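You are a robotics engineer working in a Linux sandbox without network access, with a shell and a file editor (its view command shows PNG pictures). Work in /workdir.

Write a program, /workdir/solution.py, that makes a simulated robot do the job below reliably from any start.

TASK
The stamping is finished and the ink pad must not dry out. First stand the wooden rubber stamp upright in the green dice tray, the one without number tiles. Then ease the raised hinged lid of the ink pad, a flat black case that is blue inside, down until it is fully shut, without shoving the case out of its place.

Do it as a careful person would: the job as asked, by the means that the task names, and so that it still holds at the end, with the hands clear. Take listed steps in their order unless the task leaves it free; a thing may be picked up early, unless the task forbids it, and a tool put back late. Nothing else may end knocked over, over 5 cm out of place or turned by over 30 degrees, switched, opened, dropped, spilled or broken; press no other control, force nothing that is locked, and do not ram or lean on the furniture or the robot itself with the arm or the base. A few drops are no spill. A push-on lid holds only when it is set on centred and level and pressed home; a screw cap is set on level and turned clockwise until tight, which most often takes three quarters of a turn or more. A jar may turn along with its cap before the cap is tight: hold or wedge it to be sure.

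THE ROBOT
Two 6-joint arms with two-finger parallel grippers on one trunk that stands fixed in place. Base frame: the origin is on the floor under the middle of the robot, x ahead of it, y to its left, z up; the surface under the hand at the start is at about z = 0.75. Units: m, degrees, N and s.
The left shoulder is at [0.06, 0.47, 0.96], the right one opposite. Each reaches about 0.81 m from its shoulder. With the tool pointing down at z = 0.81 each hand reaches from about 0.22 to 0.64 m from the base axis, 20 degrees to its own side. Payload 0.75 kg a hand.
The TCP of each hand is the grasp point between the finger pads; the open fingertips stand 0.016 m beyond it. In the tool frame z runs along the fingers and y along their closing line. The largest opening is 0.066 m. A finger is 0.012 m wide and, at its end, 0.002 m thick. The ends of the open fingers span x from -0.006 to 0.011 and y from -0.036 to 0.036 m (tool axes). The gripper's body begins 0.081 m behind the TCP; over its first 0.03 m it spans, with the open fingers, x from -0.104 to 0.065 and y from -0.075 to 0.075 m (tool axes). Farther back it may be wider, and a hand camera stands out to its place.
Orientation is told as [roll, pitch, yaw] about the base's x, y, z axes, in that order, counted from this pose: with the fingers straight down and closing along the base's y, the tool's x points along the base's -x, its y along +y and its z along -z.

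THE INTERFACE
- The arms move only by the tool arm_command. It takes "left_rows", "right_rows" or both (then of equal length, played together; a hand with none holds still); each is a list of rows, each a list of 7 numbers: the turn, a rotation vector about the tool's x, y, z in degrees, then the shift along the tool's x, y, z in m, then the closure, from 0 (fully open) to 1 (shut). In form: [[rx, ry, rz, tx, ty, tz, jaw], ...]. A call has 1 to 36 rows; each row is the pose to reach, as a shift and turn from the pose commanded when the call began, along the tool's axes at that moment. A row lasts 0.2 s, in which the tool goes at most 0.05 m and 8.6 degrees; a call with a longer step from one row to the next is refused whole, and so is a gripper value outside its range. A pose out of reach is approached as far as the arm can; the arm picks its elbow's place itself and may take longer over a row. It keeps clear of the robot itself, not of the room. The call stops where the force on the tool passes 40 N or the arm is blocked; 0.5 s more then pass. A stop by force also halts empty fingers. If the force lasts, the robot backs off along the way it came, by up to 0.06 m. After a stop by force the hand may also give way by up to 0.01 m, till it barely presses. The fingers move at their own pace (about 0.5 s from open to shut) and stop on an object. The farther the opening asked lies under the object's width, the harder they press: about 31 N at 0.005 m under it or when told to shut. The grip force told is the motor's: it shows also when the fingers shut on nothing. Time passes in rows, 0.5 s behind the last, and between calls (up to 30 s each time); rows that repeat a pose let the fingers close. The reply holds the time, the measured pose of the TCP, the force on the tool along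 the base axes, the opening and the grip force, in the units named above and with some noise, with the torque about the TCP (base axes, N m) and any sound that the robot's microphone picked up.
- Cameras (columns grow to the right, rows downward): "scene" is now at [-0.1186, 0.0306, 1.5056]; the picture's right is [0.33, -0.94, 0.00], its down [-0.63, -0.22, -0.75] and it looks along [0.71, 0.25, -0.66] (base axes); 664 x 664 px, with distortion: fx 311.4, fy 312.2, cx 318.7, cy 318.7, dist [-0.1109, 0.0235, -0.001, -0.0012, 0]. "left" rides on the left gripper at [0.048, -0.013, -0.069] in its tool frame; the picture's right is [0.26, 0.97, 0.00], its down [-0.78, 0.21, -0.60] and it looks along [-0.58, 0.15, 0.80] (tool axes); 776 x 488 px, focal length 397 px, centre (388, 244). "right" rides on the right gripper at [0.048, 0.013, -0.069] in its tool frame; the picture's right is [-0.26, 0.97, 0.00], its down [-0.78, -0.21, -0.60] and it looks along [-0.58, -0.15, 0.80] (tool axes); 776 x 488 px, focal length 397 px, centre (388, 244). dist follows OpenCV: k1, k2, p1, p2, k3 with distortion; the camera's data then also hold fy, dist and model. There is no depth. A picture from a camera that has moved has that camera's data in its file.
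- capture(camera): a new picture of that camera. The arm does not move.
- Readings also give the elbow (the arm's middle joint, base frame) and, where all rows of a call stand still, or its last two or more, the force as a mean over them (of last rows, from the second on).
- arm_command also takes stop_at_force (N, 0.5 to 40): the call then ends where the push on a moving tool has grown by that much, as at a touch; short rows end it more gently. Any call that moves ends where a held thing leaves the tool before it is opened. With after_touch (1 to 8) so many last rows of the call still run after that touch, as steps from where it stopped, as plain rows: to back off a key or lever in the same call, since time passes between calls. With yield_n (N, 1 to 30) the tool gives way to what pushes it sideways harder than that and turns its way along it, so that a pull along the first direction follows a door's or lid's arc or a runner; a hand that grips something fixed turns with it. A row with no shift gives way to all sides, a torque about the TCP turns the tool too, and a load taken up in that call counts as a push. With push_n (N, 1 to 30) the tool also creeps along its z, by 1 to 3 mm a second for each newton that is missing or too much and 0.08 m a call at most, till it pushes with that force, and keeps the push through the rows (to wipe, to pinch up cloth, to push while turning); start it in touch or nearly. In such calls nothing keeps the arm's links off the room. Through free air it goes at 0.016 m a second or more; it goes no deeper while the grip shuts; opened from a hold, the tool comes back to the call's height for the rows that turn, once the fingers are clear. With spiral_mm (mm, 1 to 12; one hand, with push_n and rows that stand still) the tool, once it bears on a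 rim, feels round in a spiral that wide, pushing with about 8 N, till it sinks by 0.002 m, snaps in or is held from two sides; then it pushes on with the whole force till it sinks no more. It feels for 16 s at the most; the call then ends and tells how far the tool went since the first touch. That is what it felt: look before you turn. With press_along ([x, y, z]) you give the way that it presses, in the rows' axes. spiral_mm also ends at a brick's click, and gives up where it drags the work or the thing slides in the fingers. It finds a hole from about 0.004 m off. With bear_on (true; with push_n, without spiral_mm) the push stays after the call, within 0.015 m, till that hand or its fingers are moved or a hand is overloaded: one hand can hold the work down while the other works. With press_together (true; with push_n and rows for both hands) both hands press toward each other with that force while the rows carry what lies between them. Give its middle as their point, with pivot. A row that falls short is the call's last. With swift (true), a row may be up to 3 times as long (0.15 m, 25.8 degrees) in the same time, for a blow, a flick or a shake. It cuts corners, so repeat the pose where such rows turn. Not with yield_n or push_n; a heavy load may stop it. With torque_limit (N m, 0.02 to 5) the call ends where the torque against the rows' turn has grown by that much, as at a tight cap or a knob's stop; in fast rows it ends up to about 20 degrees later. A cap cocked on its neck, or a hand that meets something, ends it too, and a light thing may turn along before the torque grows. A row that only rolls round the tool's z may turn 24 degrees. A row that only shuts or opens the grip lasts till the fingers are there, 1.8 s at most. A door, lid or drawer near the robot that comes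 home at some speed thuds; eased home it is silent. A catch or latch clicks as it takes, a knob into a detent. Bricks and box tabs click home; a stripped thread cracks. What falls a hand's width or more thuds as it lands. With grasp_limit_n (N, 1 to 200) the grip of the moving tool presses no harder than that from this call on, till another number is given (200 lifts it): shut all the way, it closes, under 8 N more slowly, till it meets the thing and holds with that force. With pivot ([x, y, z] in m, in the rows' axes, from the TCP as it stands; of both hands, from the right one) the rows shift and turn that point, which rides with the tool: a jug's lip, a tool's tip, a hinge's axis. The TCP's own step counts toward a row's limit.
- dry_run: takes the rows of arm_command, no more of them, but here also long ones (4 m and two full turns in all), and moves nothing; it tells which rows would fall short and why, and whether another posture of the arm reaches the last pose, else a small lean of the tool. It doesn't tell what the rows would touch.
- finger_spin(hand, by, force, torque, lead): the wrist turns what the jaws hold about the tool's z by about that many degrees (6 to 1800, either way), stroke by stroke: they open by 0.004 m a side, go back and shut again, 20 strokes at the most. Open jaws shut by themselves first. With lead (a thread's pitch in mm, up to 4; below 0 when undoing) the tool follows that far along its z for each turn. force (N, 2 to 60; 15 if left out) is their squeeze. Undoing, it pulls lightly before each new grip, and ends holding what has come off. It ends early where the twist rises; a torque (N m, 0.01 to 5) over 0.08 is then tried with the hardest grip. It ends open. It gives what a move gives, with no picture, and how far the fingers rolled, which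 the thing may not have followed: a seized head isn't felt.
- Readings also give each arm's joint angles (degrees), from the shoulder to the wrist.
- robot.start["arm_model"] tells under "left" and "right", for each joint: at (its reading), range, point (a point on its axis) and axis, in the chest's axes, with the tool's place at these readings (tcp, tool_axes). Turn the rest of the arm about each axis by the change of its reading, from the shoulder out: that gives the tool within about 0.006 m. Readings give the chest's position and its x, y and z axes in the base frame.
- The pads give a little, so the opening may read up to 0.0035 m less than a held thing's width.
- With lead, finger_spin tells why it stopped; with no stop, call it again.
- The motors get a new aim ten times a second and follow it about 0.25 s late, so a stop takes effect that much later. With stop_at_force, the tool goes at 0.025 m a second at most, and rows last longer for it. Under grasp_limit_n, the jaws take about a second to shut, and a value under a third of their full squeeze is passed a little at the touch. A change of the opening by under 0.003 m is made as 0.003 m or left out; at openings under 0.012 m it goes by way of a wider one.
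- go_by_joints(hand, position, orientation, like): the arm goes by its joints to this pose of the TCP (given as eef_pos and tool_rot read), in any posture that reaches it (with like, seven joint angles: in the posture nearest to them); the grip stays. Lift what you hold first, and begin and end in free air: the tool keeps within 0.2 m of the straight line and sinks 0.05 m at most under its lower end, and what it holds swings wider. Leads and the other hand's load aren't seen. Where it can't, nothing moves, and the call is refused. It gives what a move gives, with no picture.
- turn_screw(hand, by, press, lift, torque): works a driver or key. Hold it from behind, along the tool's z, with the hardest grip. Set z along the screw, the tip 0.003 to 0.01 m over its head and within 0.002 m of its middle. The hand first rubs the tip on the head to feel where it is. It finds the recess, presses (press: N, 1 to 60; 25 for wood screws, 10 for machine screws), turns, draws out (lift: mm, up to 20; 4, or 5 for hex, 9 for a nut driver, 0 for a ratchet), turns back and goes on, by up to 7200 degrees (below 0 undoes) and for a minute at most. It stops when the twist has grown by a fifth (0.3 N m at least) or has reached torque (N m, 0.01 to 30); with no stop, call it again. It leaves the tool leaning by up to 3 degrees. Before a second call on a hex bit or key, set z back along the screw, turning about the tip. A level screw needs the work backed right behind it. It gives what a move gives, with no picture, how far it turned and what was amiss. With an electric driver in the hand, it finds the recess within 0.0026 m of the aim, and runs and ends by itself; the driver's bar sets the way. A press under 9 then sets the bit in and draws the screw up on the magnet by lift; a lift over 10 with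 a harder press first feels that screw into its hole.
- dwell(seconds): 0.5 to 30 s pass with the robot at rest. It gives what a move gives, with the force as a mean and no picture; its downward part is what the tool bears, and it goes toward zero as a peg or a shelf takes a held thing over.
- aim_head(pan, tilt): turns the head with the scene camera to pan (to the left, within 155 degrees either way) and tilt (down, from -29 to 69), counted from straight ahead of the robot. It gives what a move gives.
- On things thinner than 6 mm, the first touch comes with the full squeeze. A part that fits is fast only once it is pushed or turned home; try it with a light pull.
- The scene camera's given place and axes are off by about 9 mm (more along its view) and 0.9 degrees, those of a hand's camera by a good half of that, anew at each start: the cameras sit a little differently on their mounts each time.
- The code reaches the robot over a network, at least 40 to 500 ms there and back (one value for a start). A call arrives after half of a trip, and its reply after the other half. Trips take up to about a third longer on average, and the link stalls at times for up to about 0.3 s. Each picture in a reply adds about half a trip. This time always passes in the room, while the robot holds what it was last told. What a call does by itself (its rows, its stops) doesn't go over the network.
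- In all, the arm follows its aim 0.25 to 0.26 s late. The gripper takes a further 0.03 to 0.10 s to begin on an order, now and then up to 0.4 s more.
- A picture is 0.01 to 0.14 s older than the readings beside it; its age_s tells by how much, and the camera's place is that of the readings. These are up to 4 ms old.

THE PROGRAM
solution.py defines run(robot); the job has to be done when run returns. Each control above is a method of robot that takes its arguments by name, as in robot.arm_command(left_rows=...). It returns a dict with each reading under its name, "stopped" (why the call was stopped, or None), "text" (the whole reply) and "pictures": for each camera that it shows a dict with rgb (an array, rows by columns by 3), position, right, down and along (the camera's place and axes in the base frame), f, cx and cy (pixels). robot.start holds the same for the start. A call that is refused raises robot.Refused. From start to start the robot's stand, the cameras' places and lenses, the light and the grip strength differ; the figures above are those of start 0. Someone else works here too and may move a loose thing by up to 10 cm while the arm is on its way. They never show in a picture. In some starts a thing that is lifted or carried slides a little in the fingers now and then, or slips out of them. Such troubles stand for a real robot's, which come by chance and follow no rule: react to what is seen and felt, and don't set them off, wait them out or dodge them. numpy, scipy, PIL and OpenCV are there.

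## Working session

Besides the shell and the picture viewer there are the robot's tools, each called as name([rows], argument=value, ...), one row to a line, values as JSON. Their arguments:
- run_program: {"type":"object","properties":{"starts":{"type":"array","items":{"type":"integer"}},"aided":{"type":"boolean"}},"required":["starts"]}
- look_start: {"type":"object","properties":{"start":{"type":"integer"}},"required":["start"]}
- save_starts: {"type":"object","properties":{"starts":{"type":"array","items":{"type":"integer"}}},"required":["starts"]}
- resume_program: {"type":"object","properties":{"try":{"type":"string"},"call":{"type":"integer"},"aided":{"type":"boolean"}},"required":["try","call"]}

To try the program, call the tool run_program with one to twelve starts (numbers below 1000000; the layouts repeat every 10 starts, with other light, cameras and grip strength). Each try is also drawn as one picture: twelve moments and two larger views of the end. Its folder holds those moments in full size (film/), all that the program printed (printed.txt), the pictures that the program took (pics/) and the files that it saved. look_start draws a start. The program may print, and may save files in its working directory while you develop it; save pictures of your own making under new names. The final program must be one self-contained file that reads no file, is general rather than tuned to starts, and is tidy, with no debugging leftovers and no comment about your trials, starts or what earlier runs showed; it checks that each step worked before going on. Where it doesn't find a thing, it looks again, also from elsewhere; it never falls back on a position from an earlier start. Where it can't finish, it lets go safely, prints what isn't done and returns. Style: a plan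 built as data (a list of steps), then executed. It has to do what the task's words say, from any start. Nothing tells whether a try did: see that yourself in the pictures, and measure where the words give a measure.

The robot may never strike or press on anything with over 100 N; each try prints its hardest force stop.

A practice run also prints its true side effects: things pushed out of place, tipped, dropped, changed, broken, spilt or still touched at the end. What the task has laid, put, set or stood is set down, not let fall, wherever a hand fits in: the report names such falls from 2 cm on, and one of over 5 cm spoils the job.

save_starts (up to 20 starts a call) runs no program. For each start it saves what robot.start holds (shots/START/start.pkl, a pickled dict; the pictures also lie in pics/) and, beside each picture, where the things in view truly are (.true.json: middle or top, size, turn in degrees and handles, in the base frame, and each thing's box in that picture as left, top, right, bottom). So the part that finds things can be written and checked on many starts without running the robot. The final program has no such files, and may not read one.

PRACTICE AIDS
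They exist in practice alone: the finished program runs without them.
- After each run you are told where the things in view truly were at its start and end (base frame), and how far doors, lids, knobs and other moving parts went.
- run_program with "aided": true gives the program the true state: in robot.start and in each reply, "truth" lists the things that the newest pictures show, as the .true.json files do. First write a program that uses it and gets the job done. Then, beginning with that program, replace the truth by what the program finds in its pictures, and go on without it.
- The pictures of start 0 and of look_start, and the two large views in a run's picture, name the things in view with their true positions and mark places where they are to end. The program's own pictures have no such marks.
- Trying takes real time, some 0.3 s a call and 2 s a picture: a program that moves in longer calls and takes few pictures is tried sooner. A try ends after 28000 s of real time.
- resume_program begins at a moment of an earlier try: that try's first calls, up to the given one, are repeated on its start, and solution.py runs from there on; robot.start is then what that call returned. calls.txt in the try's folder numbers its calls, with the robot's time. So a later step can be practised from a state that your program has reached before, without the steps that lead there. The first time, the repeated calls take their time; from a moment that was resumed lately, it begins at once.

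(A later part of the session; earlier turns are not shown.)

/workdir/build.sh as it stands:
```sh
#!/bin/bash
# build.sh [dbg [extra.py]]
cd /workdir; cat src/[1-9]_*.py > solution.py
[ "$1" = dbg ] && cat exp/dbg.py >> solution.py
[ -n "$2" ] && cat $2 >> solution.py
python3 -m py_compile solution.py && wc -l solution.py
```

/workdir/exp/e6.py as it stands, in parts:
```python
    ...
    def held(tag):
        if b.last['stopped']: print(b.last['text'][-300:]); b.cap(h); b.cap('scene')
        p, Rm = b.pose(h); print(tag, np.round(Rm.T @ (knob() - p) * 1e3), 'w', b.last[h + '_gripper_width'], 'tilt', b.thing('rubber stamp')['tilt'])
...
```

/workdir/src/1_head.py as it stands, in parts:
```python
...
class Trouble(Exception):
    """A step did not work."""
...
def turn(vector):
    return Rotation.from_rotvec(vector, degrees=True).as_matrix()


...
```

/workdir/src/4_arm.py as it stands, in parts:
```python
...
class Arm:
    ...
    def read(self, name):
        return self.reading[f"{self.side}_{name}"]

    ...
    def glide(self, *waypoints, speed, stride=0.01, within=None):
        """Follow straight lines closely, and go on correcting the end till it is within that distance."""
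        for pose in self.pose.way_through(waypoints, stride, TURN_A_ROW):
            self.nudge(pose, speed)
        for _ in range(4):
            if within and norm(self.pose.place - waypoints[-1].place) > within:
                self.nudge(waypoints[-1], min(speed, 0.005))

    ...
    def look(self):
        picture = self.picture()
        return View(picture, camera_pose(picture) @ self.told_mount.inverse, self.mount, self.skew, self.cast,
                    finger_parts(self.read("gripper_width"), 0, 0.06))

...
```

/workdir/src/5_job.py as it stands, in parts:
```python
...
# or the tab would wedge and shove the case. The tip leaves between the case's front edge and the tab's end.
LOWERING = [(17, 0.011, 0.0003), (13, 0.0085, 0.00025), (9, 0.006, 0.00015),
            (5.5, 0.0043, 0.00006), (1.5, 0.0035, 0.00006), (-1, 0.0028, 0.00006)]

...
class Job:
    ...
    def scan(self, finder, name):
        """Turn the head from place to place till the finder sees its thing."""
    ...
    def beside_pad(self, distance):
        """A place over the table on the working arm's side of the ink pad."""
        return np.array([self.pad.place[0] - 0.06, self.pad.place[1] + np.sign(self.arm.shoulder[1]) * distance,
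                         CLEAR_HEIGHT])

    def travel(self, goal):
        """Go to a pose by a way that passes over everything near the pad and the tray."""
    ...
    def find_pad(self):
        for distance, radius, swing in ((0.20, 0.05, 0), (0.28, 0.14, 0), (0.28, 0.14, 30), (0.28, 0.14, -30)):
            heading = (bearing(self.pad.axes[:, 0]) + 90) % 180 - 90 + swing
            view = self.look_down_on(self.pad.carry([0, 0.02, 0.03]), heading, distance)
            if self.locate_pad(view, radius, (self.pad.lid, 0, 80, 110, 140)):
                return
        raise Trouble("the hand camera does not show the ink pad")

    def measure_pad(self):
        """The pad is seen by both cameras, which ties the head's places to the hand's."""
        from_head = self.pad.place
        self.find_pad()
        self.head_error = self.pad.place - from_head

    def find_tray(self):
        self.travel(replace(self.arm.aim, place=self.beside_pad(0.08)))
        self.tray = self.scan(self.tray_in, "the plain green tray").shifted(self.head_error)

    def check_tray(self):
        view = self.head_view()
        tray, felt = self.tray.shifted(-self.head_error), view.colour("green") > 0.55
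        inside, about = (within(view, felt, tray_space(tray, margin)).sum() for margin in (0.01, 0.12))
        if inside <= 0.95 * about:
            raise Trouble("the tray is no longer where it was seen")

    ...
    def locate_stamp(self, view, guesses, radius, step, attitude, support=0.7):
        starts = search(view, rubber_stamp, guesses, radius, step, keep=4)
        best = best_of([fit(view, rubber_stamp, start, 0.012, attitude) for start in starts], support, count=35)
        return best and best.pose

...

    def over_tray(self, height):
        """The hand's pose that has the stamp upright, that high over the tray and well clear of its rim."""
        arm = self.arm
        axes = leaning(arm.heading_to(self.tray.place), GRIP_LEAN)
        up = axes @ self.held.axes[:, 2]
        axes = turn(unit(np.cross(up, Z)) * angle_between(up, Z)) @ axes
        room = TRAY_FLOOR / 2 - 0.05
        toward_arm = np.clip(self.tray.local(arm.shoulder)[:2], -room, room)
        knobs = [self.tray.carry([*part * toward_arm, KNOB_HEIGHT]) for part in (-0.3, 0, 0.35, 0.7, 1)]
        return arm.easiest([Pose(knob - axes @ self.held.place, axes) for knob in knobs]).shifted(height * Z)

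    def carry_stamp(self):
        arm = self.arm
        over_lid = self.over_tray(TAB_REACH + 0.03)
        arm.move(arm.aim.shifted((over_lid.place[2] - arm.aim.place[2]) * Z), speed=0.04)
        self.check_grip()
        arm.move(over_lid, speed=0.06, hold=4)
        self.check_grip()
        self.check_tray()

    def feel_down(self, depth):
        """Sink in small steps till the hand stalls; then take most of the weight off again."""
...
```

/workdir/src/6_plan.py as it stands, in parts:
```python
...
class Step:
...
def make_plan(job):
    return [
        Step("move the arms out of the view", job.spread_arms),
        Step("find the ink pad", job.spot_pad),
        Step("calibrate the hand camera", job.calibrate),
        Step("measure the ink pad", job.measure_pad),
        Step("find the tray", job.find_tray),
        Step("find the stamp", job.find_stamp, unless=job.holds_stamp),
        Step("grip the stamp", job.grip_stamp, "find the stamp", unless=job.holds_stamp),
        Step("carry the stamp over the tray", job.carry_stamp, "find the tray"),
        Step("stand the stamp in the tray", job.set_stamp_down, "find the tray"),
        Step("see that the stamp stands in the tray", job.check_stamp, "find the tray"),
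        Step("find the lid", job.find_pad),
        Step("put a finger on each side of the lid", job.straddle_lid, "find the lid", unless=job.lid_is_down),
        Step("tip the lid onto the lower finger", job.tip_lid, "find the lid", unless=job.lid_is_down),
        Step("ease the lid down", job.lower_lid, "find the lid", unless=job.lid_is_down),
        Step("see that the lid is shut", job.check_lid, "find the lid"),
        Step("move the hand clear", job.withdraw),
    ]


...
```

run_program(starts=[31,35,39,40,41,43], aided=true)

```text
start 31: the program ran to its end; ended at 409 s after 150 calls; force stops 0; side effects: none; picture: runs/025_start31/film.png
truly, at the start (base frame, m): rubber stamp middle [0.32, -0.09, 0.801], turned 0.0 degrees; dice tray top [0.35, 0.12, 0.756], turned -2.0 degrees; ink pad lid middle [0.32, -0.036, 0.792], turned to 111.3 degrees (shut 0.0, open 150.0); dice tray middle [0.35, 0.12, 0.769], turned 0.0 degrees; ink pad middle [0.32, -0.09, 0.756], turned 0.0 degrees; blue die middle [0.611, 0.127, 0.759], turned -83.0 degrees; blue die middle [0.612, 0.108, 0.759], turned -86.0 degrees; pen cap middle [0.601, 0.224, 0.756], turned 77.0 degrees; folded card leaf middle [0.601, 0.253, 0.764], turned to 0.6 degrees (shut -50.0, open 120.0); folded card middle [0.608, 0.251, 0.75], turned -104.0 degrees; dice tower middle [0.33, -0.56, 0.865], turned -90.0 degrees; black sketch pen middle [0.609, 0.281, 0.755], turned 77.0 degrees; card box right tab middle [0.674, -0.156, 0.76], turned to 80.0 degrees (shut 90.0, open 95.0); card box tongue middle [0.694, -0.136, 0.769], turned to -7.0 degrees (shut 0.0, open 95.0); card box flap middle [0.693, -0.135, 0.758], turned to 37.0 degrees (shut 0.0, open 90.0)
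truly, at the end (base frame, m): rubber stamp middle [0.379, 0.138, 0.795], turned 7.0 degrees; dice tray top [0.35, 0.12, 0.756], turned -2.0 degrees; ink pad lid middle [0.32, -0.088, 0.764], turned to -0.0 degrees (shut 0.0, open 150.0); ink pad middle [0.32, -0.088, 0.756], turned 0.0 degrees; dice tray middle [0.35, 0.12, 0.769], turned 0.0 degrees; blue die middle [0.612, 0.108, 0.759], turned -86.0 degrees; blue die middle [0.611, 0.127, 0.759], turned -83.0 degrees; card box right tab middle [0.674, -0.156, 0.76], turned to 80.0 degrees (shut 90.0, open 95.0); card box tongue middle [0.694, -0.136, 0.769], turned to -7.0 degrees (shut 0.0, open 95.0); card box flap middle [0.693, -0.135, 0.758], turned to 37.0 degrees (shut 0.0, open 90.0)
truly, parts that move: ink pad lid turns from 0 (shut) to 150 (open) degrees: 111.3 at the start, -0 to 111.4 on the way, -0 at the end; folded card leaf turns from -50 (shut) to 120 (open) degrees: 0.6 at the start, 0.6 to 0.6 on the way, 0.6 at the end; card box right tab turns from 90 (shut) to 95 (open) degrees: 80 at the start, 80 to 80 on the way, 80 at the end; card box tongue turns from 0 (shut) to 95 (open) degrees: -7 at the start, -7 to -7 on the way, -7 at the end; card box flap turns from 0 (shut) to 90 (open) degrees: 37 at the start, 37 to 37 on the way, 37 at the end
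The stamp stands in the tray and the ink pad is shut.

start 35: the program ran to its end; ended at 465 s after 160 calls; force stops 0; side effects: none; picture: runs/025_start35/film.png
truly, at the start (base frame, m): rubber stamp middle [0.32, -0.09, 0.801], turned 0.0 degrees; dice tray top [0.35, 0.12, 0.756], turned -2.0 degrees; ink pad lid middle [0.32, -0.036, 0.792], turned to 111.3 degrees (shut 0.0, open 150.0); ink pad middle [0.32, -0.09, 0.756], turned 0.0 degrees; dice tray middle [0.35, 0.12, 0.769], turned 0.0 degrees; dice tower middle [0.33, -0.56, 0.865], turned -90.0 degrees; card box right tab middle [0.674, -0.156, 0.76], turned to 80.0 degrees (shut 90.0, open 95.0); card box tongue middle [0.694, -0.136, 0.769], turned to -7.0 degrees (shut 0.0, open 95.0); card box flap middle [0.693, -0.135, 0.758], turned to 37.0 degrees (shut 0.0, open 90.0); card box middle [0.724, -0.177, 0.76], turned -144.0 degrees; blue die middle [0.611, 0.127, 0.759], turned -82.0 degrees; blue die middle [0.612, 0.108, 0.759], turned -85.0 degrees; pen cap middle [0.6, 0.224, 0.756], turned 77.0 degrees; folded card leaf middle [0.601, 0.253, 0.764], turned to 0.6 degrees (shut -50.0, open 120.0); folded card middle [0.608, 0.251, 0.75], turned -104.0 degrees; black sketch pen middle [0.609, 0.281, 0.755], turned 77.0 degrees
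truly, at the end (base frame, m): rubber stamp middle [0.387, 0.125, 0.795], turned 8.0 degrees; dice tray top [0.35, 0.12, 0.756], turned -2.0 degrees; ink pad lid middle [0.32, -0.088, 0.764], turned to -0.0 degrees (shut 0.0, open 150.0); ink pad middle [0.32, -0.087, 0.756], turned 1.0 degrees; dice tray middle [0.35, 0.12, 0.769], turned 0.0 degrees; blue die middle [0.612, 0.108, 0.759], turned -85.0 degrees; blue die middle [0.611, 0.127, 0.759], turned -82.0 degrees; card box right tab middle [0.674, -0.156, 0.76], turned to 80.0 degrees (shut 90.0, open 95.0); card box tongue middle [0.694, -0.136, 0.769], turned to -7.0 degrees (shut 0.0, open 95.0); card box flap middle [0.693, -0.135, 0.758], turned to 37.0 degrees (shut 0.0, open 90.0)
truly, parts that move: ink pad lid turns from 0 (shut) to 150 (open) degrees: 111.3 at the start, -0 to 111.3 on the way, -0 at the end; card box right tab turns from 90 (shut) to 95 (open) degrees: 80 at the start, 80 to 80 on the way, 80 at the end; card box tongue turns from 0 (shut) to 95 (open) degrees: -7 at the start, -7 to -7 on the way, -7 at the end; card box flap turns from 0 (shut) to 90 (open) degrees: 37 at the start, 37 to 37 on the way, 37 at the end; folded card leaf turns from -50 (shut) to 120 (open) degrees: 0.6 at the start, 0.6 to 0.6 on the way, 0.6 at the end
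The stamp stands in the tray and the ink pad is shut.

start 39: the program ran to its end; ended at 462 s after 149 calls; force stops 0; side effects: none; picture: runs/025_start39/film.png
truly, at the start (base frame, m): rubber stamp middle [0.32, -0.09, 0.801], turned 0.0 degrees; dice tray top [0.35, 0.12, 0.756], turned -2.0 degrees; ink pad lid middle [0.32, -0.036, 0.792], turned to 111.3 degrees (shut 0.0, open 150.0); dice tray middle [0.35, 0.12, 0.769], turned 0.0 degrees; ink pad middle [0.32, -0.09, 0.756], turned 0.0 degrees; blue die middle [0.612, 0.108, 0.759], turned -86.0 degrees; blue die middle [0.611, 0.127, 0.759], turned -83.0 degrees; pen cap middle [0.601, 0.224, 0.756], turned 77.0 degrees; folded card leaf middle [0.601, 0.253, 0.764], turned to 0.6 degrees (shut -50.0, open 120.0); folded card middle [0.608, 0.251, 0.75], turned -104.0 degrees; card box right tab middle [0.674, -0.156, 0.76], turned to 80.0 degrees (shut 90.0, open 95.0); black sketch pen middle [0.609, 0.281, 0.755], turned 77.0 degrees; dice tower middle [0.33, -0.56, 0.865], turned -90.0 degrees; card box tongue middle [0.694, -0.136, 0.769], turned to -7.0 degrees (shut 0.0, open 95.0); card box flap middle [0.693, -0.135, 0.758], turned to 37.0 degrees (shut 0.0, open 90.0); playing card middle [0.707, 0.116, 0.771], turned -83.0 degrees
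truly, at the end (base frame, m): rubber stamp middle [0.382, 0.132, 0.795], turned 9.0 degrees; dice tray top [0.35, 0.12, 0.756], turned -2.0 degrees; ink pad lid middle [0.32, -0.088, 0.764], turned to -0.0 degrees (shut 0.0, open 150.0); ink pad middle [0.32, -0.087, 0.756], turned 0.0 degrees; dice tray middle [0.35, 0.12, 0.769], turned 0.0 degrees; blue die middle [0.612, 0.108, 0.759], turned -86.0 degrees; blue die middle [0.611, 0.127, 0.759], turned -83.0 degrees; card box right tab middle [0.674, -0.156, 0.76], turned to 80.0 degrees (shut 90.0, open 95.0); card box tongue middle [0.694, -0.136, 0.769], turned to -7.0 degrees (shut 0.0, open 95.0); card box flap middle [0.693, -0.135, 0.758], turned to 37.0 degrees (shut 0.0, open 90.0)
truly, parts that move: ink pad lid turns from 0 (shut) to 150 (open) degrees: 111.3 at the start, -0 to 111.4 on the way, -0 at the end; folded card leaf turns from -50 (shut) to 120 (open) degrees: 0.6 at the start, 0.6 to 0.6 on the way, 0.6 at the end; card box right tab turns from 90 (shut) to 95 (open) degrees: 80 at the start, 80 to 80 on the way, 80 at the end; card box tongue turns from 0 (shut) to 95 (open) degrees: -7 at the start, -7 to -7 on the way, -7 at the end; card box flap turns from 0 (shut) to 90 (open) degrees: 37 at the start, 37 to 37 on the way, 37 at the end
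The stamp stands in the tray and the ink pad is shut.

start 40: the program ran to its end; ended at 419 s after 151 calls; force stops 0; side effects: none; picture: runs/025_start40/film.png
truly, at the start (base frame, m): rubber stamp middle [0.37, -0.04, 0.801], turned 0.0 degrees; dice tray top [0.4, 0.17, 0.756], turned -2.0 degrees; ink pad lid middle [0.37, 0.014, 0.792], turned to 111.3 degrees (shut 0.0, open 150.0); ink pad middle [0.37, -0.04, 0.756], turned 0.0 degrees; dice tray middle [0.4, 0.17, 0.769], turned 0.0 degrees; blue die middle [0.661, 0.177, 0.759], turned -83.0 degrees; blue die middle [0.662, 0.158, 0.759], turned -86.0 degrees; pen cap middle [0.651, 0.274, 0.756], turned 77.0 degrees; folded card leaf middle [0.651, 0.303, 0.764], turned to 0.6 degrees (shut -50.0, open 120.0); card box right tab middle [0.724, -0.106, 0.76], turned to 80.0 degrees (shut 90.0, open 95.0); folded card middle [0.658, 0.301, 0.75], turned -104.0 degrees; black sketch pen middle [0.659, 0.331, 0.755], turned 77.0 degrees; card box tongue middle [0.744, -0.086, 0.769], turned to -7.0 degrees (shut 0.0, open 95.0); card box flap middle [0.743, -0.085, 0.758], turned to 37.0 degrees (shut 0.0, open 90.0); dice tower middle [0.38, -0.51, 0.865], turned -90.0 degrees; card box middle [0.774, -0.127, 0.76], turned -144.0 degrees
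truly, at the end (base frame, m): rubber stamp middle [0.364, 0.153, 0.795], turned 6.0 degrees; dice tray top [0.4, 0.17, 0.756], turned -2.0 degrees; ink pad lid middle [0.37, -0.038, 0.764], turned to -0.0 degrees (shut 0.0, open 150.0); ink pad middle [0.37, -0.038, 0.756], turned 0.0 degrees; dice tray middle [0.4, 0.17, 0.769], turned 0.0 degrees; blue die middle [0.662, 0.158, 0.759], turned -86.0 degrees; blue die middle [0.661, 0.177, 0.759], turned -83.0 degrees; card box right tab middle [0.724, -0.106, 0.76], turned to 80.0 degrees (shut 90.0, open 95.0); card box tongue middle [0.744, -0.086, 0.769], turned to -7.0 degrees (shut 0.0, open 95.0); card box flap middle [0.743, -0.085, 0.758], turned to 37.0 degrees (shut 0.0, open 90.0)
truly, parts that move: ink pad lid turns from 0 (shut) to 150 (open) degrees: 111.3 at the start, 0 to 111.4 on the way, -0 at the end; folded card leaf turns from -50 (shut) to 120 (open) degrees: 0.6 at the start, 0.6 to 0.6 on the way, 0.6 at the end; card box right tab turns from 90 (shut) to 95 (open) degrees: 80 at the start, 80 to 80 on the way, 80 at the end; card box tongue turns from 0 (shut) to 95 (open) degrees: -7 at the start, -7 to -7 on the way, -7 at the end; card box flap turns from 0 (shut) to 90 (open) degrees: 37 at the start, 37 to 37 on the way, 37 at the end
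The stamp stands in the tray and the ink pad is shut.

start 41: the program ran to its end; ended at 470 s after 151 calls; force stops 0; side effects: none; picture: runs/025_start41/film.png
truly, at the start (base frame, m): rubber stamp middle [0.32, -0.09, 0.801], turned 0.0 degrees; dice tray top [0.35, 0.12, 0.756], turned -2.0 degrees; ink pad lid middle [0.32, -0.036, 0.792], turned to 111.3 degrees (shut 0.0, open 150.0); dice tray middle [0.35, 0.12, 0.769], turned 0.0 degrees; ink pad middle [0.32, -0.09, 0.756], turned 0.0 degrees; blue die middle [0.611, 0.127, 0.759], turned -83.0 degrees; blue die middle [0.612, 0.108, 0.759], turned -86.0 degrees; pen cap middle [0.601, 0.224, 0.756], turned 77.0 degrees; folded card leaf middle [0.601, 0.253, 0.764], turned to 0.6 degrees (shut -50.0, open 120.0); card box right tab middle [0.674, -0.156, 0.76], turned to 80.0 degrees (shut 90.0, open 95.0); folded card middle [0.608, 0.251, 0.75], turned -104.0 degrees; card box tongue middle [0.694, -0.136, 0.769], turned to -7.0 degrees (shut 0.0, open 95.0); black sketch pen middle [0.609, 0.281, 0.755], turned 77.0 degrees; card box flap middle [0.693, -0.135, 0.758], turned to 37.0 degrees (shut 0.0, open 90.0); dice tower middle [0.33, -0.56, 0.865], turned -90.0 degrees; card box middle [0.724, -0.177, 0.76], turned -144.0 degrees
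truly, at the end (base frame, m): rubber stamp middle [0.372, 0.125, 0.795], turned 7.0 degrees; dice tray top [0.35, 0.12, 0.756], turned -2.0 degrees; ink pad lid middle [0.32, -0.088, 0.764], turned to -0.0 degrees (shut 0.0, open 150.0); ink pad middle [0.32, -0.088, 0.756], turned 1.0 degrees; dice tray middle [0.35, 0.12, 0.769], turned 0.0 degrees; blue die middle [0.612, 0.108, 0.759], turned -86.0 degrees; blue die middle [0.611, 0.127, 0.759], turned -83.0 degrees; card box right tab middle [0.674, -0.156, 0.76], turned to 80.0 degrees (shut 90.0, open 95.0); card box tongue middle [0.694, -0.136, 0.769], turned to -7.0 degrees (shut 0.0, open 95.0); card box flap middle [0.693, -0.135, 0.758], turned to 37.0 degrees (shut 0.0, open 90.0); pen cap middle [0.601, 0.224, 0.756], turned 77.0 degrees
truly, parts that move: ink pad lid turns from 0 (shut) to 150 (open) degrees: 111.3 at the start, -0 to 111.4 on the way, -0 at the end; folded card leaf turns from -50 (shut) to 120 (open) degrees: 0.6 at the start, 0.6 to 0.6 on the way, 0.6 at the end; card box right tab turns from 90 (shut) to 95 (open) degrees: 80 at the start, 80 to 80 on the way, 80 at the end; card box tongue turns from 0 (shut) to 95 (open) degrees: -7 at the start, -7 to -7 on the way, -7 at the end; card box flap turns from 0 (shut) to 90 (open) degrees: 37 at the start, 37 to 37 on the way, 37 at the end
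The stamp stands in the tray and the ink pad is shut.

start 43: the program ran to its end; ended at 401 s after 149 calls; force stops 0; side effects: none; picture: runs/025_start43/film.png
truly, at the start (base frame, m): rubber stamp middle [0.37, -0.09, 0.801], turned 0.0 degrees; dice tray top [0.4, 0.12, 0.756], turned -2.0 degrees; ink pad lid middle [0.37, -0.036, 0.792], turned to 111.3 degrees (shut 0.0, open 150.0); dice tray middle [0.4, 0.12, 0.769], turned 0.0 degrees; ink pad middle [0.37, -0.09, 0.756], turned 0.0 degrees; blue die middle [0.662, 0.108, 0.759], turned -86.0 degrees; blue die middle [0.661, 0.127, 0.759], turned -83.0 degrees; pen cap middle [0.651, 0.224, 0.756], turned 77.0 degrees; folded card leaf middle [0.651, 0.253, 0.764], turned to 0.6 degrees (shut -50.0, open 120.0); card box right tab middle [0.724, -0.156, 0.76], turned to 80.0 degrees (shut 90.0, open 95.0); folded card middle [0.658, 0.251, 0.75], turned -104.0 degrees; dice tower middle [0.38, -0.56, 0.865], turned -90.0 degrees; card box tongue middle [0.744, -0.136, 0.769], turned to -7.0 degrees (shut 0.0, open 95.0); black sketch pen middle [0.659, 0.281, 0.755], turned 77.0 degrees
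truly, at the end (base frame, m): rubber stamp middle [0.415, 0.131, 0.795], turned 7.0 degrees; dice tray top [0.4, 0.12, 0.756], turned -2.0 degrees; ink pad lid middle [0.371, -0.088, 0.764], turned to -0.0 degrees (shut 0.0, open 150.0); ink pad middle [0.371, -0.088, 0.756], turned 1.0 degrees; dice tray middle [0.4, 0.12, 0.769], turned 0.0 degrees; blue die middle [0.662, 0.108, 0.759], turned -86.0 degrees; blue die middle [0.661, 0.127, 0.759], turned -83.0 degrees; card box right tab middle [0.724, -0.156, 0.76], turned to 80.0 degrees (shut 90.0, open 95.0); card box tongue middle [0.744, -0.136, 0.769], turned to -7.0 degrees (shut 0.0, open 95.0); card box flap middle [0.743, -0.135, 0.758], turned to 37.0 degrees (shut 0.0, open 90.0); pen cap middle [0.651, 0.224, 0.756], turned 77.0 degrees
truly, parts that move: ink pad lid turns from 0 (shut) to 150 (open) degrees: 111.3 at the start, -0 to 111.3 on the way, -0 at the end; folded card leaf turns from -50 (shut) to 120 (open) degrees: 0.6 at the start, 0.6 to 0.6 on the way, 0.6 at the end; card box right tab turns from 90 (shut) to 95 (open) degrees: 80 at the start, 80 to 80 on the way, 80 at the end; card box tongue turns from 0 (shut) to 95 (open) degrees: -7 at the start, -7 to -7 on the way, -7 at the end; card box flap turns from 0 (shut) to 90 (open) degrees: 37 at the start, 37 to 37 on the way, 37 at the end
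The stamp stands in the tray and the ink pad is shut.
```

```bash
cd /workdir && python3 a22.py 025 025x | sed 's/mount.*| .*| .*|/../'
```

```text
025_start31 .. 12.0:11.9/2.4 11.0:11.1/2.5 10.5:10.8/2.5 10.0:10.8/2.3 8.7:11.0/2.4 8.1:11.5/2.1 7.7:12.0/2.0 6.9:11.7/1.7 5.9:11.1/1.9 4.6:10.2/1.5 [320 -88] 4.4:10.8/1.3 3.1:9.8/1.0 2.0:9.2/1.0 1.3:8.9/0.9 1.1:9.1/0.7 0.7:9.2/0.5
025_start35 .. 9.6:10.6/0.0 8.6:10.7/0.0 7.0:9.6/0.2 5.6:9.0/0.0 4.6:8.8/-0.2 3.3:8.2/-0.4 1.9:7.2/-0.7 0.8:6.4/-0.9 [320 -87] 0.1:6.0/-0.7
025_start39 .. 7.9:9.8/-0.4 7.0:9.7/-0.3 5.7:9.0/0.3 4.5:8.3/0.1 [320 -88] 4.1:8.7/-0.3 2.7:7.6/-0.4 1.6:7.0/-0.8 0.5:6.2/-0.9 [320 -87]
025_start40 .. 10.7:12.4/0.5 9.9:11.8/0.9 8.5:11.4/0.5 7.2:11.0/0.9 5.8:10.4/1.3 4.3:9.7/1.3 3.8:9.5/1.3 3.5:9.4/0.9 [370 -38] 3.0:9.6/0.5 2.0:9.1/0.6 0.8:8.5/0.3 0.1:8.3/0.3
025_start41 .. 9.5:10.9/0.1 8.2:10.7/-0.3 7.2:10.0/0.2 6.4:10.0/0.0 5.6:9.8/0.3 4.3:9.3/0.3 2.8:8.3/0.2 [320 -88] 2.3:8.2/0.0 1.5:7.7/-0.2 0.7:7.1/-0.2
025_start43 .. 8.8:10.0/0.3 7.3:9.7/0.6 6.7:9.8/0.6 5.7:9.5/0.9 5.0:9.5/0.9 4.3:9.2/1.0 3.0:8.3/0.8 1.8:7.4/0.8 1.4:7.8/0.6 [370 -88] 1.1:8.0/0.2 0.1:7.4/0.3 [371 -88]
```

```bash
cd /workdir
python3 - <<'EOF'
import re
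p='/workdir/src/5_job.py'; s=open(p).read()
s=s.replace("""LOWERING = [(17, 0.011, 0.0003), (13, 0.0085, 0.00025), (9, 0.006, 0.00015),
            (5.5, 0.0043, 0.00006), (1.5, 0.0035, 0.00006), (-1, 0.0028, 0.00006)]""","""LOWERING = [(17, 0.012, 0.0003), (13, 0.010, 0.00025), (9, 0.0085, 0.00015),
            (5.5, 0.0073, 0.00006), (1.5, 0.0065, 0.00006), (-1, 0.004, 0.00006)]""")
open(p,'w').write(s)
EOF
cat runs/007_start11/printed.txt | head -20; cat runs/007_start11/calls.txt | cut -c1-150 | sed -n 8,24p; cat a21.py; python3 a21.py 023 024 025 | cut -c1-260
```

```text
grip [ 1.  9. -0.] w 0.0298 tilt 0
  # lift rubber stamp ([0.312, -0.077, 0.801], 3.0, 0)
  ! lift stopped in row 8 (right hand): the held thing left the tool; the commanded pose is now the measured one None 0.0
right joints allow a turn about the tool's z of: [170.0, -180.0]
chest position: [0.0, -0.0001, 0.9599]
chest axes: [[1.0, 0.0, 0.0], [0.0, 1.0, 0.0], [0.0, 0.0, 1.0]]
head pan, tilt: [-0.1, 55.1]
stopped in row 8 (right hand): the held thing left the tool; the commanded pose is now the measured one
lift [17. 15. 42.] w 0.0 tilt 0
carry [193. -57. -13.] w 0.0 tilt 0
8 17.5 s arm_command
9 19.6 s arm_command
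10 22.3 s arm_command
11 22.4 s capture
12 22.7 s capture
13 26.9 s arm_command
14 30.6 s arm_command
15 32.8 s arm_command
16 35.1 s arm_command
17 37.3 s arm_command
18 39.6 s arm_command
19 41.8 s arm_command
20 44.1 s arm_command
21 46.4 s arm_command
22 48.6 s arm_command
23 50.9 s arm_command
24 52.8 s arm_command
import glob,re,sys,numpy as np
np.set_printoptions(precision=0, suppress=True, linewidth=200)
for pat in sys.argv[1:]:
  for d in sorted(glob.glob(f'runs/{pat}_start*')):
    try: t=open(d+'/dbg.txt').read()
    except: continue
    H=re.findall(r'held (\S+) (\[.*?\]) (\S+) (\S+) (\[.*?\]) (\S+)',t)
    if not H: continue
    rel=np.array([np.subtract(eval(h[1]),eval(h[4])) for h in H])*1e3
    print(d[5:], 'relz',rel[0,2].round(), (rel[1:,2]-rel[0,2]).min().round(), (rel[1:,2]-rel[0,2]).max().round(),'tilt',' '.join(h[2] for h in H[:9]),'w',H[0][5],H[-1][5])
023_start31 relz -17.0 -2.0 2.0 tilt 0 6 9 9 10 10 10 10 10 w 0.0281 0.0284
023_start32 relz -24.0 0.0 2.0 tilt 0 2 4 3 4 3 4 3 3 w 0.0278 0.0278
023_start33 relz -22.0 0.0 2.0 tilt 0 0 2 2 2 2 2 3 3 w 0.0278 0.0278
023_start34 relz -25.0 -1.0 -0.0 tilt 0 0 4 4 4 4 4 4 4 w 0.0277 0.0277
023_start35 relz -20.0 1.0 2.0 tilt 0 1 1 1 2 2 2 2 2 w 0.0285 0.0285
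023_start36 relz -24.0 1.0 2.0 tilt 0 1 1 1 2 2 2 2 2 w 0.0282 0.0281
023_start37 relz -24.0 -0.0 1.0 tilt 0 2 3 2 3 3 3 3 3 w 0.0277 0.0277
023_start38 relz -22.0 -0.0 1.0 tilt 1 0 2 1 2 3 3 2 3 w 0.0285 0.0285
024_start31 relz -16.0 0.0 3.0 tilt 0 1 3 3 4 4 4 3 3 w 0.0278 0.0278
024_start34 relz -25.0 -0.0 1.0 tilt 0 1 3 3 3 3 3 3 3 w 0.0277 0.0277
024_start35 relz -18.0 0.0 1.0 tilt 0 0 2 2 2 2 2 2 2 w 0.0277 0.0277
024_start37 relz -24.0 -0.0 1.0 tilt 0 2 2 2 3 2 3 3 3 w 0.0277 0.0276
024_start39 relz -24.0 -0.0 2.0 tilt 0 1 1 2 2 2 2 2 2 w 0.0277 0.0274
024_start40 relz -24.0 0.0 1.0 tilt 0 1 4 3 3 3 3 3 4 w 0.0281 0.0279
024_start41 relz -17.0 -0.0 3.0 tilt 0 2 2 2 3 3 3 3 3 w 0.0279 0.0276
024_start42 relz -24.0 0.0 2.0 tilt 0 1 3 3 3 3 3 3 3 w 0.0278 0.0278
024_start43 relz -21.0 0.0 2.0 tilt 0 1 2 1 2 2 2 2 2 w 0.0278 0.0278
024_start44 relz -26.0 -2.0 -1.0 tilt 0 0 4 3 4 4 4 4 4 w 0.0274 0.028
025_start31 relz -18.0 0.0 3.0 tilt 0 1 3 2 3 3 3 3 3 w 0.0278 0.0278
025_start35 relz -18.0 -0.0 2.0 tilt 0 0 2 2 3 3 2 3 3 w 0.0277 0.0277
025_start39 relz -24.0 0.0 2.0 tilt 0 2 2 2 3 2 3 3 3 w 0.0281 0.0281
025_start40 relz -23.0 -0.0 1.0 tilt 0 2 3 3 3 3 3 4 4 w 0.0279 0.0279
025_start41 relz -18.0 -0.0 3.0 tilt 0 1 2 2 2 2 2 3 3 w 0.0279 0.0279
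025_start43 relz -21.0 -1.0 0.0 tilt 0 3 5 4 5 5 5 5 5 w 0.0278 0.028
```

```bash
cd /workdir && python3 - <<'EOF'
p='/workdir/src/5_job.py'; s=open(p).read()
s=s.replace('''    def measure_pad(self):
        """The pad is seen by both cameras, which ties the head's places to the hand's."""
        from_head = self.pad.place
        self.find_pad()
        self.head_error = self.pad.place - from_head

    def find_tray(self):
        self.travel(replace(self.arm.aim, place=self.beside_pad(0.08)))
        self.tray''','''    def step_aside(self):
        self.travel(replace(self.arm.aim, place=self.beside_pad(0.08)))

    def measure_pad(self):
        """The pad is seen by both cameras, which ties the head's places to the hand's."""
        from_head = self.pad.place
        self.find_pad()
        self.step_aside()
        if norm(self.scan(self.pad_in, "the open ink pad").place - from_head) > 0.015:
            raise Trouble("the ink pad has been moved meanwhile")
        self.head_error = self.pad.place - from_head

    def find_tray(self):
        self.step_aside()
        self.tray''')
s=s.replace('''    def over_tray(self, height):''','''    def look_at_held(self):
        """The stamp may have turned or slid between the fingers."""
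        hand = self.arm.pose
        guesses = [hand @ replace(self.held, axes=turn(tilt * Y) @ self.held.axes) for tilt in range(-24, 25, 8)]
        stamp = self.locate_stamp(self.arm.look(), guesses, 0.008, 0.002, 4, support=0.55)
        if stamp:
            self.held = hand.inverse @ stamp

    def over_tray(self, height):''')
s=s.replace('''        self.check_tray()
        arm.glide(self.over_tray(0.018)''','''        self.check_tray()
        self.look_at_held()
        arm.glide(self.over_tray(0.018)''')
open(p,'w').write(s)
p='/workdir/src/6_plan.py'; s=open(p).read()
s=s.replace('''Step("measure the ink pad", job.measure_pad),''','''Step("measure the ink pad", job.measure_pad, "move the arms out of the view"),''')
open(p,'w').write(s)
EOF
cat > exp/e16.py <<'EOF'

_mp = make_plan
def make_plan(job):
    plan = _mp(job); names = [s.name for s in plan]
    return plan[:names.index('find the lid')]
EOF
./build.sh dbg exp/e16.py
```

```text
1067 solution.py
```

run_program(starts=[45,46,47,48,49,50], aided=true)

```text
start 45: the program ran to its end; ended at 109 s after 67 calls; force stops 0; side effects: none; picture: runs/026_start45/film.png
truly, at the start (base frame, m): rubber stamp middle [0.32, -0.09, 0.801], turned 0.0 degrees; dice tray top [0.35, 0.12, 0.756], turned -2.0 degrees; ink pad lid middle [0.32, -0.036, 0.792], turned to 111.3 degrees (shut 0.0, open 150.0); dice tray middle [0.35, 0.12, 0.769], turned 0.0 degrees; ink pad middle [0.32, -0.09, 0.756], turned 0.0 degrees; blue die middle [0.612, 0.108, 0.759], turned -86.0 degrees; blue die middle [0.611, 0.127, 0.759], turned -83.0 degrees; pen cap middle [0.601, 0.224, 0.756], turned 77.0 degrees; folded card leaf middle [0.601, 0.253, 0.764], turned to 0.6 degrees (shut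 -50.0, open 120.0); folded card middle [0.608, 0.251, 0.75], turned -104.0 degrees; playing card middle [0.707, 0.116, 0.771], turned -83.0 degrees; playing card middle [0.706, 0.116, 0.77], turned -83.0 degrees; playing card middle [0.707, 0.116, 0.771], turned -83.0 degrees; black sketch pen middle [0.609, 0.281, 0.755], turned 77.0 degrees; playing card middle [0.706, 0.116, 0.769], turned -83.0 degrees; playing card middle [0.706, 0.116, 0.766], turned -83.0 degrees
truly, at the end (base frame, m): rubber stamp middle [0.381, 0.129, 0.795], turned 8.0 degrees; dice tray top [0.35, 0.12, 0.756], turned -2.0 degrees; ink pad lid middle [0.32, -0.036, 0.792], turned to 111.3 degrees (shut 0.0, open 150.0); dice tray middle [0.35, 0.12, 0.769], turned 0.0 degrees; ink pad middle [0.32, -0.09, 0.756], turned 0.0 degrees; blue die middle [0.612, 0.108, 0.759], turned -86.0 degrees; blue die middle [0.611, 0.127, 0.759], turned -83.0 degrees; pen cap middle [0.601, 0.224, 0.756], turned 77.0 degrees; folded card leaf middle [0.601, 0.253, 0.764], turned to 0.6 degrees (shut -50.0, open 120.0); folded card middle [0.608, 0.251, 0.75], turned -104.0 degrees; black sketch pen middle [0.609, 0.281, 0.755], turned 77.0 degrees; playing card middle [0.707, 0.116, 0.771], turned -83.0 degrees; playing card middle [0.706, 0.116, 0.77], turned -83.0 degrees; playing card middle [0.707, 0.116, 0.771], turned -83.0 degrees; playing card middle [0.706, 0.116, 0.769], turned -83.0 degrees; playing card middle [0.706, 0.116, 0.765], turned -83.0 degrees
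truly, parts that move: ink pad lid turns from 0 (shut) to 150 (open) degrees: 111.3 at the start, 111.3 to 111.3 on the way, 111.3 at the end; folded card leaf turns from -50 (shut) to 120 (open) degrees: 0.6 at the start, 0.6 to 0.6 on the way, 0.6 at the end; card box right tab turns from 90 (shut) to 95 (open) degrees: 80 at the start, 80 to 80 on the way, 80 at the end; card box tongue turns from 0 (shut) to 95 (open) degrees: -7 at the start, -7 to -7 on the way, -7 at the end; card box flap turns from 0 (shut) to 90 (open) degrees: 37 at the start, 37 to 37 on the way, 37 at the end
The stamp stands in the tray and the ink pad is shut.

start 46: the program ran to its end; ended at 133 s after 71 calls; force stops 0; side effects: none; picture: runs/026_start46/film.png
truly, at the start (base frame, m): rubber stamp middle [0.37, -0.14, 0.801], turned 0.0 degrees; dice tray top [0.4, 0.07, 0.756], turned -2.0 degrees; ink pad lid middle [0.37, -0.086, 0.792], turned to 111.3 degrees (shut 0.0, open 150.0); dice tray middle [0.4, 0.07, 0.769], turned 0.0 degrees; ink pad middle [0.37, -0.14, 0.756], turned 0.0 degrees; blue die middle [0.662, 0.058, 0.759], turned -85.0 degrees; blue die middle [0.661, 0.077, 0.759], turned -82.0 degrees; dice tower middle [0.38, -0.61, 0.865], turned -90.0 degrees; pen cap middle [0.65, 0.174, 0.756], turned 77.0 degrees; folded card leaf middle [0.651, 0.203, 0.764], turned to 0.6 degrees (shut -50.0, open 120.0)
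truly, at the end (base frame, m): rubber stamp middle [0.429, 0.081, 0.795], turned 12.0 degrees; dice tray top [0.4, 0.07, 0.756], turned -2.0 degrees; ink pad lid middle [0.37, -0.086, 0.792], turned to 111.3 degrees (shut 0.0, open 150.0); dice tray middle [0.4, 0.07, 0.769], turned 0.0 degrees; ink pad middle [0.37, -0.14, 0.756], turned 0.0 degrees; blue die middle [0.662, 0.058, 0.759], turned -85.0 degrees; blue die middle [0.661, 0.077, 0.759], turned -82.0 degrees; pen cap middle [0.65, 0.174, 0.756], turned 77.0 degrees; folded card leaf middle [0.651, 0.203, 0.764], turned to 0.6 degrees (shut -50.0, open 120.0); black sketch pen middle [0.659, 0.231, 0.755], turned 77.0 degrees; playing card middle [0.757, 0.066, 0.771], turned -83.0 degrees; card box tongue middle [0.744, -0.186, 0.769], turned to -7.0 degrees (shut 0.0, open 95.0)
truly, parts that move: ink pad lid turns from 0 (shut) to 150 (open) degrees: 111.3 at the start, 111.3 to 111.3 on the way, 111.3 at the end; folded card leaf turns from -50 (shut) to 120 (open) degrees: 0.6 at the start, 0.6 to 0.6 on the way, 0.6 at the end; card box right tab turns from 90 (shut) to 95 (open) degrees: 80 at the start, 80 to 80 on the way, 80 at the end; card box tongue turns from 0 (shut) to 95 (open) degrees: -7 at the start, -7 to -7 on the way, -7 at the end; card box flap turns from 0 (shut) to 90 (open) degrees: 37 at the start, 37 to 37 on the way, 37 at the end
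The stamp stands in the tray and the ink pad is shut.

start 47: the program ran to its end; ended at 153 s after 88 calls; force stops 0; side effects: none; picture: runs/026_start47/film.png
truly, at the start (base frame, m): rubber stamp middle [0.37, -0.09, 0.801], turned 0.0 degrees; dice tray top [0.4, 0.12, 0.756], turned -2.0 degrees; ink pad lid middle [0.37, -0.036, 0.792], turned to 111.3 degrees (shut 0.0, open 150.0); dice tray middle [0.4, 0.12, 0.769], turned 0.0 degrees; ink pad middle [0.37, -0.09, 0.756], turned 0.0 degrees; blue die middle [0.661, 0.127, 0.759], turned -83.0 degrees; blue die middle [0.662, 0.108, 0.759], turned -86.0 degrees; pen cap middle [0.651, 0.224, 0.756], turned 77.0 degrees; folded card leaf middle [0.651, 0.253, 0.764], turned to 0.6 degrees (shut -50.0, open 120.0); folded card middle [0.658, 0.251, 0.75], turned -104.0 degrees; black sketch pen middle [0.659, 0.281, 0.755], turned 77.0 degrees; dice tower middle [0.38, -0.56, 0.865], turned -90.0 degrees; playing card middle [0.757, 0.116, 0.771], turned -83.0 degrees; playing card middle [0.756, 0.116, 0.77], turned -83.0 degrees; playing card middle [0.757, 0.116, 0.771], turned -83.0 degrees; playing card middle [0.756, 0.116, 0.769], turned -83.0 degrees
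truly, at the end (base frame, m): rubber stamp middle [0.398, 0.111, 0.795], turned 9.0 degrees; dice tray top [0.4, 0.12, 0.756], turned -2.0 degrees; ink pad lid middle [0.37, -0.036, 0.792], turned to 111.4 degrees (shut 0.0, open 150.0); dice tray middle [0.4, 0.12, 0.769], turned 0.0 degrees; ink pad middle [0.37, -0.09, 0.756], turned 0.0 degrees; blue die middle [0.662, 0.108, 0.759], turned -86.0 degrees; blue die middle [0.661, 0.127, 0.759], turned -83.0 degrees; pen cap middle [0.651, 0.224, 0.756], turned 77.0 degrees; folded card leaf middle [0.651, 0.253, 0.764], turned to 0.6 degrees (shut -50.0, open 120.0); folded card middle [0.658, 0.251, 0.75], turned -104.0 degrees; black sketch pen middle [0.659, 0.281, 0.755], turned 77.0 degrees; playing card middle [0.757, 0.116, 0.771], turned -83.0 degrees; playing card middle [0.756, 0.116, 0.77], turned -83.0 degrees; playing card middle [0.756, 0.116, 0.769], turned -83.0 degrees; playing card middle [0.757, 0.116, 0.771], turned -83.0 degrees; playing card middle [0.756, 0.116, 0.765], turned -83.0 degrees
truly, parts that move: ink pad lid turns from 0 (shut) to 150 (open) degrees: 111.3 at the start, 111.3 to 111.4 on the way, 111.4 at the end; folded card leaf turns from -50 (shut) to 120 (open) degrees: 0.6 at the start, 0.6 to 0.6 on the way, 0.6 at the end; card box right tab turns from 90 (shut) to 95 (open) degrees: 80 at the start, 80 to 80 on the way, 80 at the end; card box tongue turns from 0 (shut) to 95 (open) degrees: -7 at the start, -7 to -7 on the way, -7 at the end; card box flap turns from 0 (shut) to 90 (open) degrees: 37 at the start, 37 to 37 on the way, 37 at the end
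Could not stand the stamp in the tray: the stamp has met something above the tray's floor
The stamp stands in the tray and the ink pad is shut.

start 48: the program ran to its end; ended at 104 s after 65 calls; force stops 0; side effects: none; picture: runs/026_start48/film.png
truly, at the start (base frame, m): rubber stamp middle [0.37, -0.04, 0.801], turned 0.0 degrees; dice tray top [0.4, 0.17, 0.756], turned -2.0 degrees; ink pad lid middle [0.37, 0.014, 0.792], turned to 111.3 degrees (shut 0.0, open 150.0); ink pad middle [0.37, -0.04, 0.756], turned 0.0 degrees; dice tray middle [0.4, 0.17, 0.769], turned 0.0 degrees; card box right tab middle [0.724, -0.106, 0.76], turned to 80.0 degrees (shut 90.0, open 95.0); card box tongue middle [0.744, -0.086, 0.769], turned to -7.0 degrees (shut 0.0, open 95.0); dice tower middle [0.38, -0.51, 0.865], turned -90.0 degrees; card box middle [0.774, -0.127, 0.76], turned -144.0 degrees; blue die middle [0.661, 0.177, 0.759], turned -82.0 degrees; blue die middle [0.662, 0.158, 0.759], turned -85.0 degrees; pen cap middle [0.65, 0.274, 0.756], turned 77.0 degrees
truly, at the end (base frame, m): rubber stamp middle [0.371, 0.147, 0.795], turned 5.0 degrees; dice tray top [0.4, 0.17, 0.756], turned -2.0 degrees; ink pad lid middle [0.37, 0.014, 0.792], turned to 111.3 degrees (shut 0.0, open 150.0); ink pad middle [0.37, -0.04, 0.756], turned 0.0 degrees; dice tray middle [0.4, 0.17, 0.769], turned 0.0 degrees; blue die middle [0.662, 0.158, 0.759], turned -85.0 degrees; blue die middle [0.661, 0.177, 0.759], turned -82.0 degrees; pen cap middle [0.65, 0.274, 0.756], turned 77.0 degrees
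truly, parts that move: ink pad lid turns from 0 (shut) to 150 (open) degrees: 111.3 at the start, 111.3 to 111.3 on the way, 111.3 at the end; card box right tab turns from 90 (shut) to 95 (open) degrees: 80 at the start, 80 to 80 on the way, 80 at the end; card box tongue turns from 0 (shut) to 95 (open) degrees: -7 at the start, -7 to -7 on the way, -7 at the end; card box flap turns from 0 (shut) to 90 (open) degrees: 37 at the start, 37 to 37 on the way, 37 at the end; folded card leaf turns from -50 (shut) to 120 (open) degrees: 0.6 at the start, 0.6 to 0.6 on the way, 0.6 at the end
# stamp stand the stamp in the tray [0.371, 0.147, 0.795] 5.0 0
The stamp stands in the tray and the ink pad is shut.

start 49: the program ran to its end; ended at 130 s after 70 calls; force stops 0; side effects: none; picture: runs/026_start49/film.png
truly, at the start (base frame, m): rubber stamp middle [0.32, -0.09, 0.801], turned 0.0 degrees; dice tray top [0.35, 0.12, 0.756], turned -2.0 degrees; ink pad lid middle [0.32, -0.036, 0.792], turned to 111.3 degrees (shut 0.0, open 150.0); dice tray middle [0.35, 0.12, 0.769], turned 0.0 degrees; ink pad middle [0.32, -0.09, 0.756], turned 0.0 degrees; blue die middle [0.612, 0.108, 0.759], turned -86.0 degrees; blue die middle [0.611, 0.127, 0.759], turned -83.0 degrees; pen cap middle [0.601, 0.224, 0.756], turned 77.0 degrees; folded card leaf middle [0.601, 0.253, 0.764], turned to 0.6 degrees (shut -50.0, open 120.0); folded card middle [0.608, 0.251, 0.75], turned -104.0 degrees; black sketch pen middle [0.609, 0.281, 0.755], turned 77.0 degrees; playing card middle [0.707, 0.116, 0.771], turned -83.0 degrees
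truly, at the end (base frame, m): rubber stamp middle [0.379, 0.13, 0.795], turned 9.0 degrees; dice tray top [0.35, 0.12, 0.756], turned -2.0 degrees; ink pad lid middle [0.32, -0.036, 0.792], turned to 111.3 degrees (shut 0.0, open 150.0); dice tray middle [0.35, 0.12, 0.769], turned 0.0 degrees; ink pad middle [0.32, -0.09, 0.756], turned 0.0 degrees; blue die middle [0.612, 0.108, 0.759], turned -86.0 degrees; blue die middle [0.611, 0.127, 0.759], turned -83.0 degrees; pen cap middle [0.601, 0.224, 0.756], turned 77.0 degrees; folded card leaf middle [0.601, 0.253, 0.764], turned to 0.6 degrees (shut -50.0, open 120.0); folded card middle [0.608, 0.251, 0.75], turned -104.0 degrees; black sketch pen middle [0.609, 0.281, 0.755], turned 77.0 degrees; playing card middle [0.707, 0.116, 0.771], turned -83.0 degrees; card box tongue middle [0.694, -0.136, 0.769], turned to -7.0 degrees (shut 0.0, open 95.0)
truly, parts that move: ink pad lid turns from 0 (shut) to 150 (open) degrees: 111.3 at the start, 111.3 to 111.3 on the way, 111.3 at the end; folded card leaf turns from -50 (shut) to 120 (open) degrees: 0.6 at the start, 0.6 to 0.6 on the way, 0.6 at the end; card box right tab turns from 90 (shut) to 95 (open) degrees: 80 at the start, 80 to 80 on the way, 80 at the end; card box tongue turns from 0 (shut) to 95 (open) degrees: -7 at the start, -7 to -7 on the way, -7 at the end; card box flap turns from 0 (shut) to 90 (open) degrees: 37 at the start, 37 to 37 on the way, 37 at the end
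The stamp stands in the tray and the ink pad is shut.

start 50: the program ran to its end; ended at 117 s after 67 calls; force stops 0; side effects: none; picture: runs/026_start50/film.png
truly, at the start (base frame, m): rubber stamp middle [0.37, -0.04, 0.801], turned 0.0 degrees; dice tray top [0.4, 0.17, 0.756], turned -2.0 degrees; ink pad lid middle [0.37, 0.014, 0.792], turned to 111.3 degrees (shut 0.0, open 150.0); dice tray middle [0.4, 0.17, 0.769], turned 0.0 degrees; ink pad middle [0.37, -0.04, 0.756], turned 0.0 degrees; pen cap middle [0.651, 0.274, 0.756], turned 77.0 degrees; folded card leaf middle [0.651, 0.303, 0.764], turned to 0.6 degrees (shut -50.0, open 120.0); blue die middle [0.661, 0.177, 0.759], turned -83.0 degrees; blue die middle [0.662, 0.158, 0.759], turned -86.0 degrees; folded card middle [0.658, 0.301, 0.75], turned -104.0 degrees; black sketch pen middle [0.659, 0.331, 0.755], turned 77.0 degrees; playing card middle [0.757, 0.166, 0.771], turned -83.0 degrees; playing card middle [0.756, 0.166, 0.77], turned -83.0 degrees; playing card middle [0.757, 0.166, 0.771], turned -83.0 degrees; playing card middle [0.756, 0.166, 0.769], turned -83.0 degrees; playing card middle [0.756, 0.166, 0.768], turned -83.0 degrees
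truly, at the end (base frame, m): rubber stamp middle [0.353, 0.145, 0.795], turned 6.0 degrees; dice tray top [0.4, 0.17, 0.756], turned -2.0 degrees; ink pad lid middle [0.37, 0.014, 0.792], turned to 111.4 degrees (shut 0.0, open 150.0); ink pad middle [0.37, -0.04, 0.756], turned 0.0 degrees; dice tray middle [0.4, 0.17, 0.769], turned 0.0 degrees; blue die middle [0.662, 0.158, 0.759], turned -86.0 degrees; blue die middle [0.661, 0.177, 0.759], turned -83.0 degrees; pen cap middle [0.651, 0.274, 0.756], turned 77.0 degrees
truly, parts that move: ink pad lid turns from 0 (shut) to 150 (open) degrees: 111.3 at the start, 111.3 to 111.4 on the way, 111.4 at the end; folded card leaf turns from -50 (shut) to 120 (open) degrees: 0.6 at the start, 0.6 to 0.6 on the way, 0.6 at the end; card box right tab turns from 90 (shut) to 95 (open) degrees: 80 at the start, 80 to 80 on the way, 80 at the end; card box tongue turns from 0 (shut) to 95 (open) degrees: -7 at the start, -7 to -7 on the way, -7 at the end; card box flap turns from 0 (shut) to 90 (open) degrees: 37 at the start, 37 to 37 on the way, 37 at the end
The stamp stands in the tray and the ink pad is shut.
```

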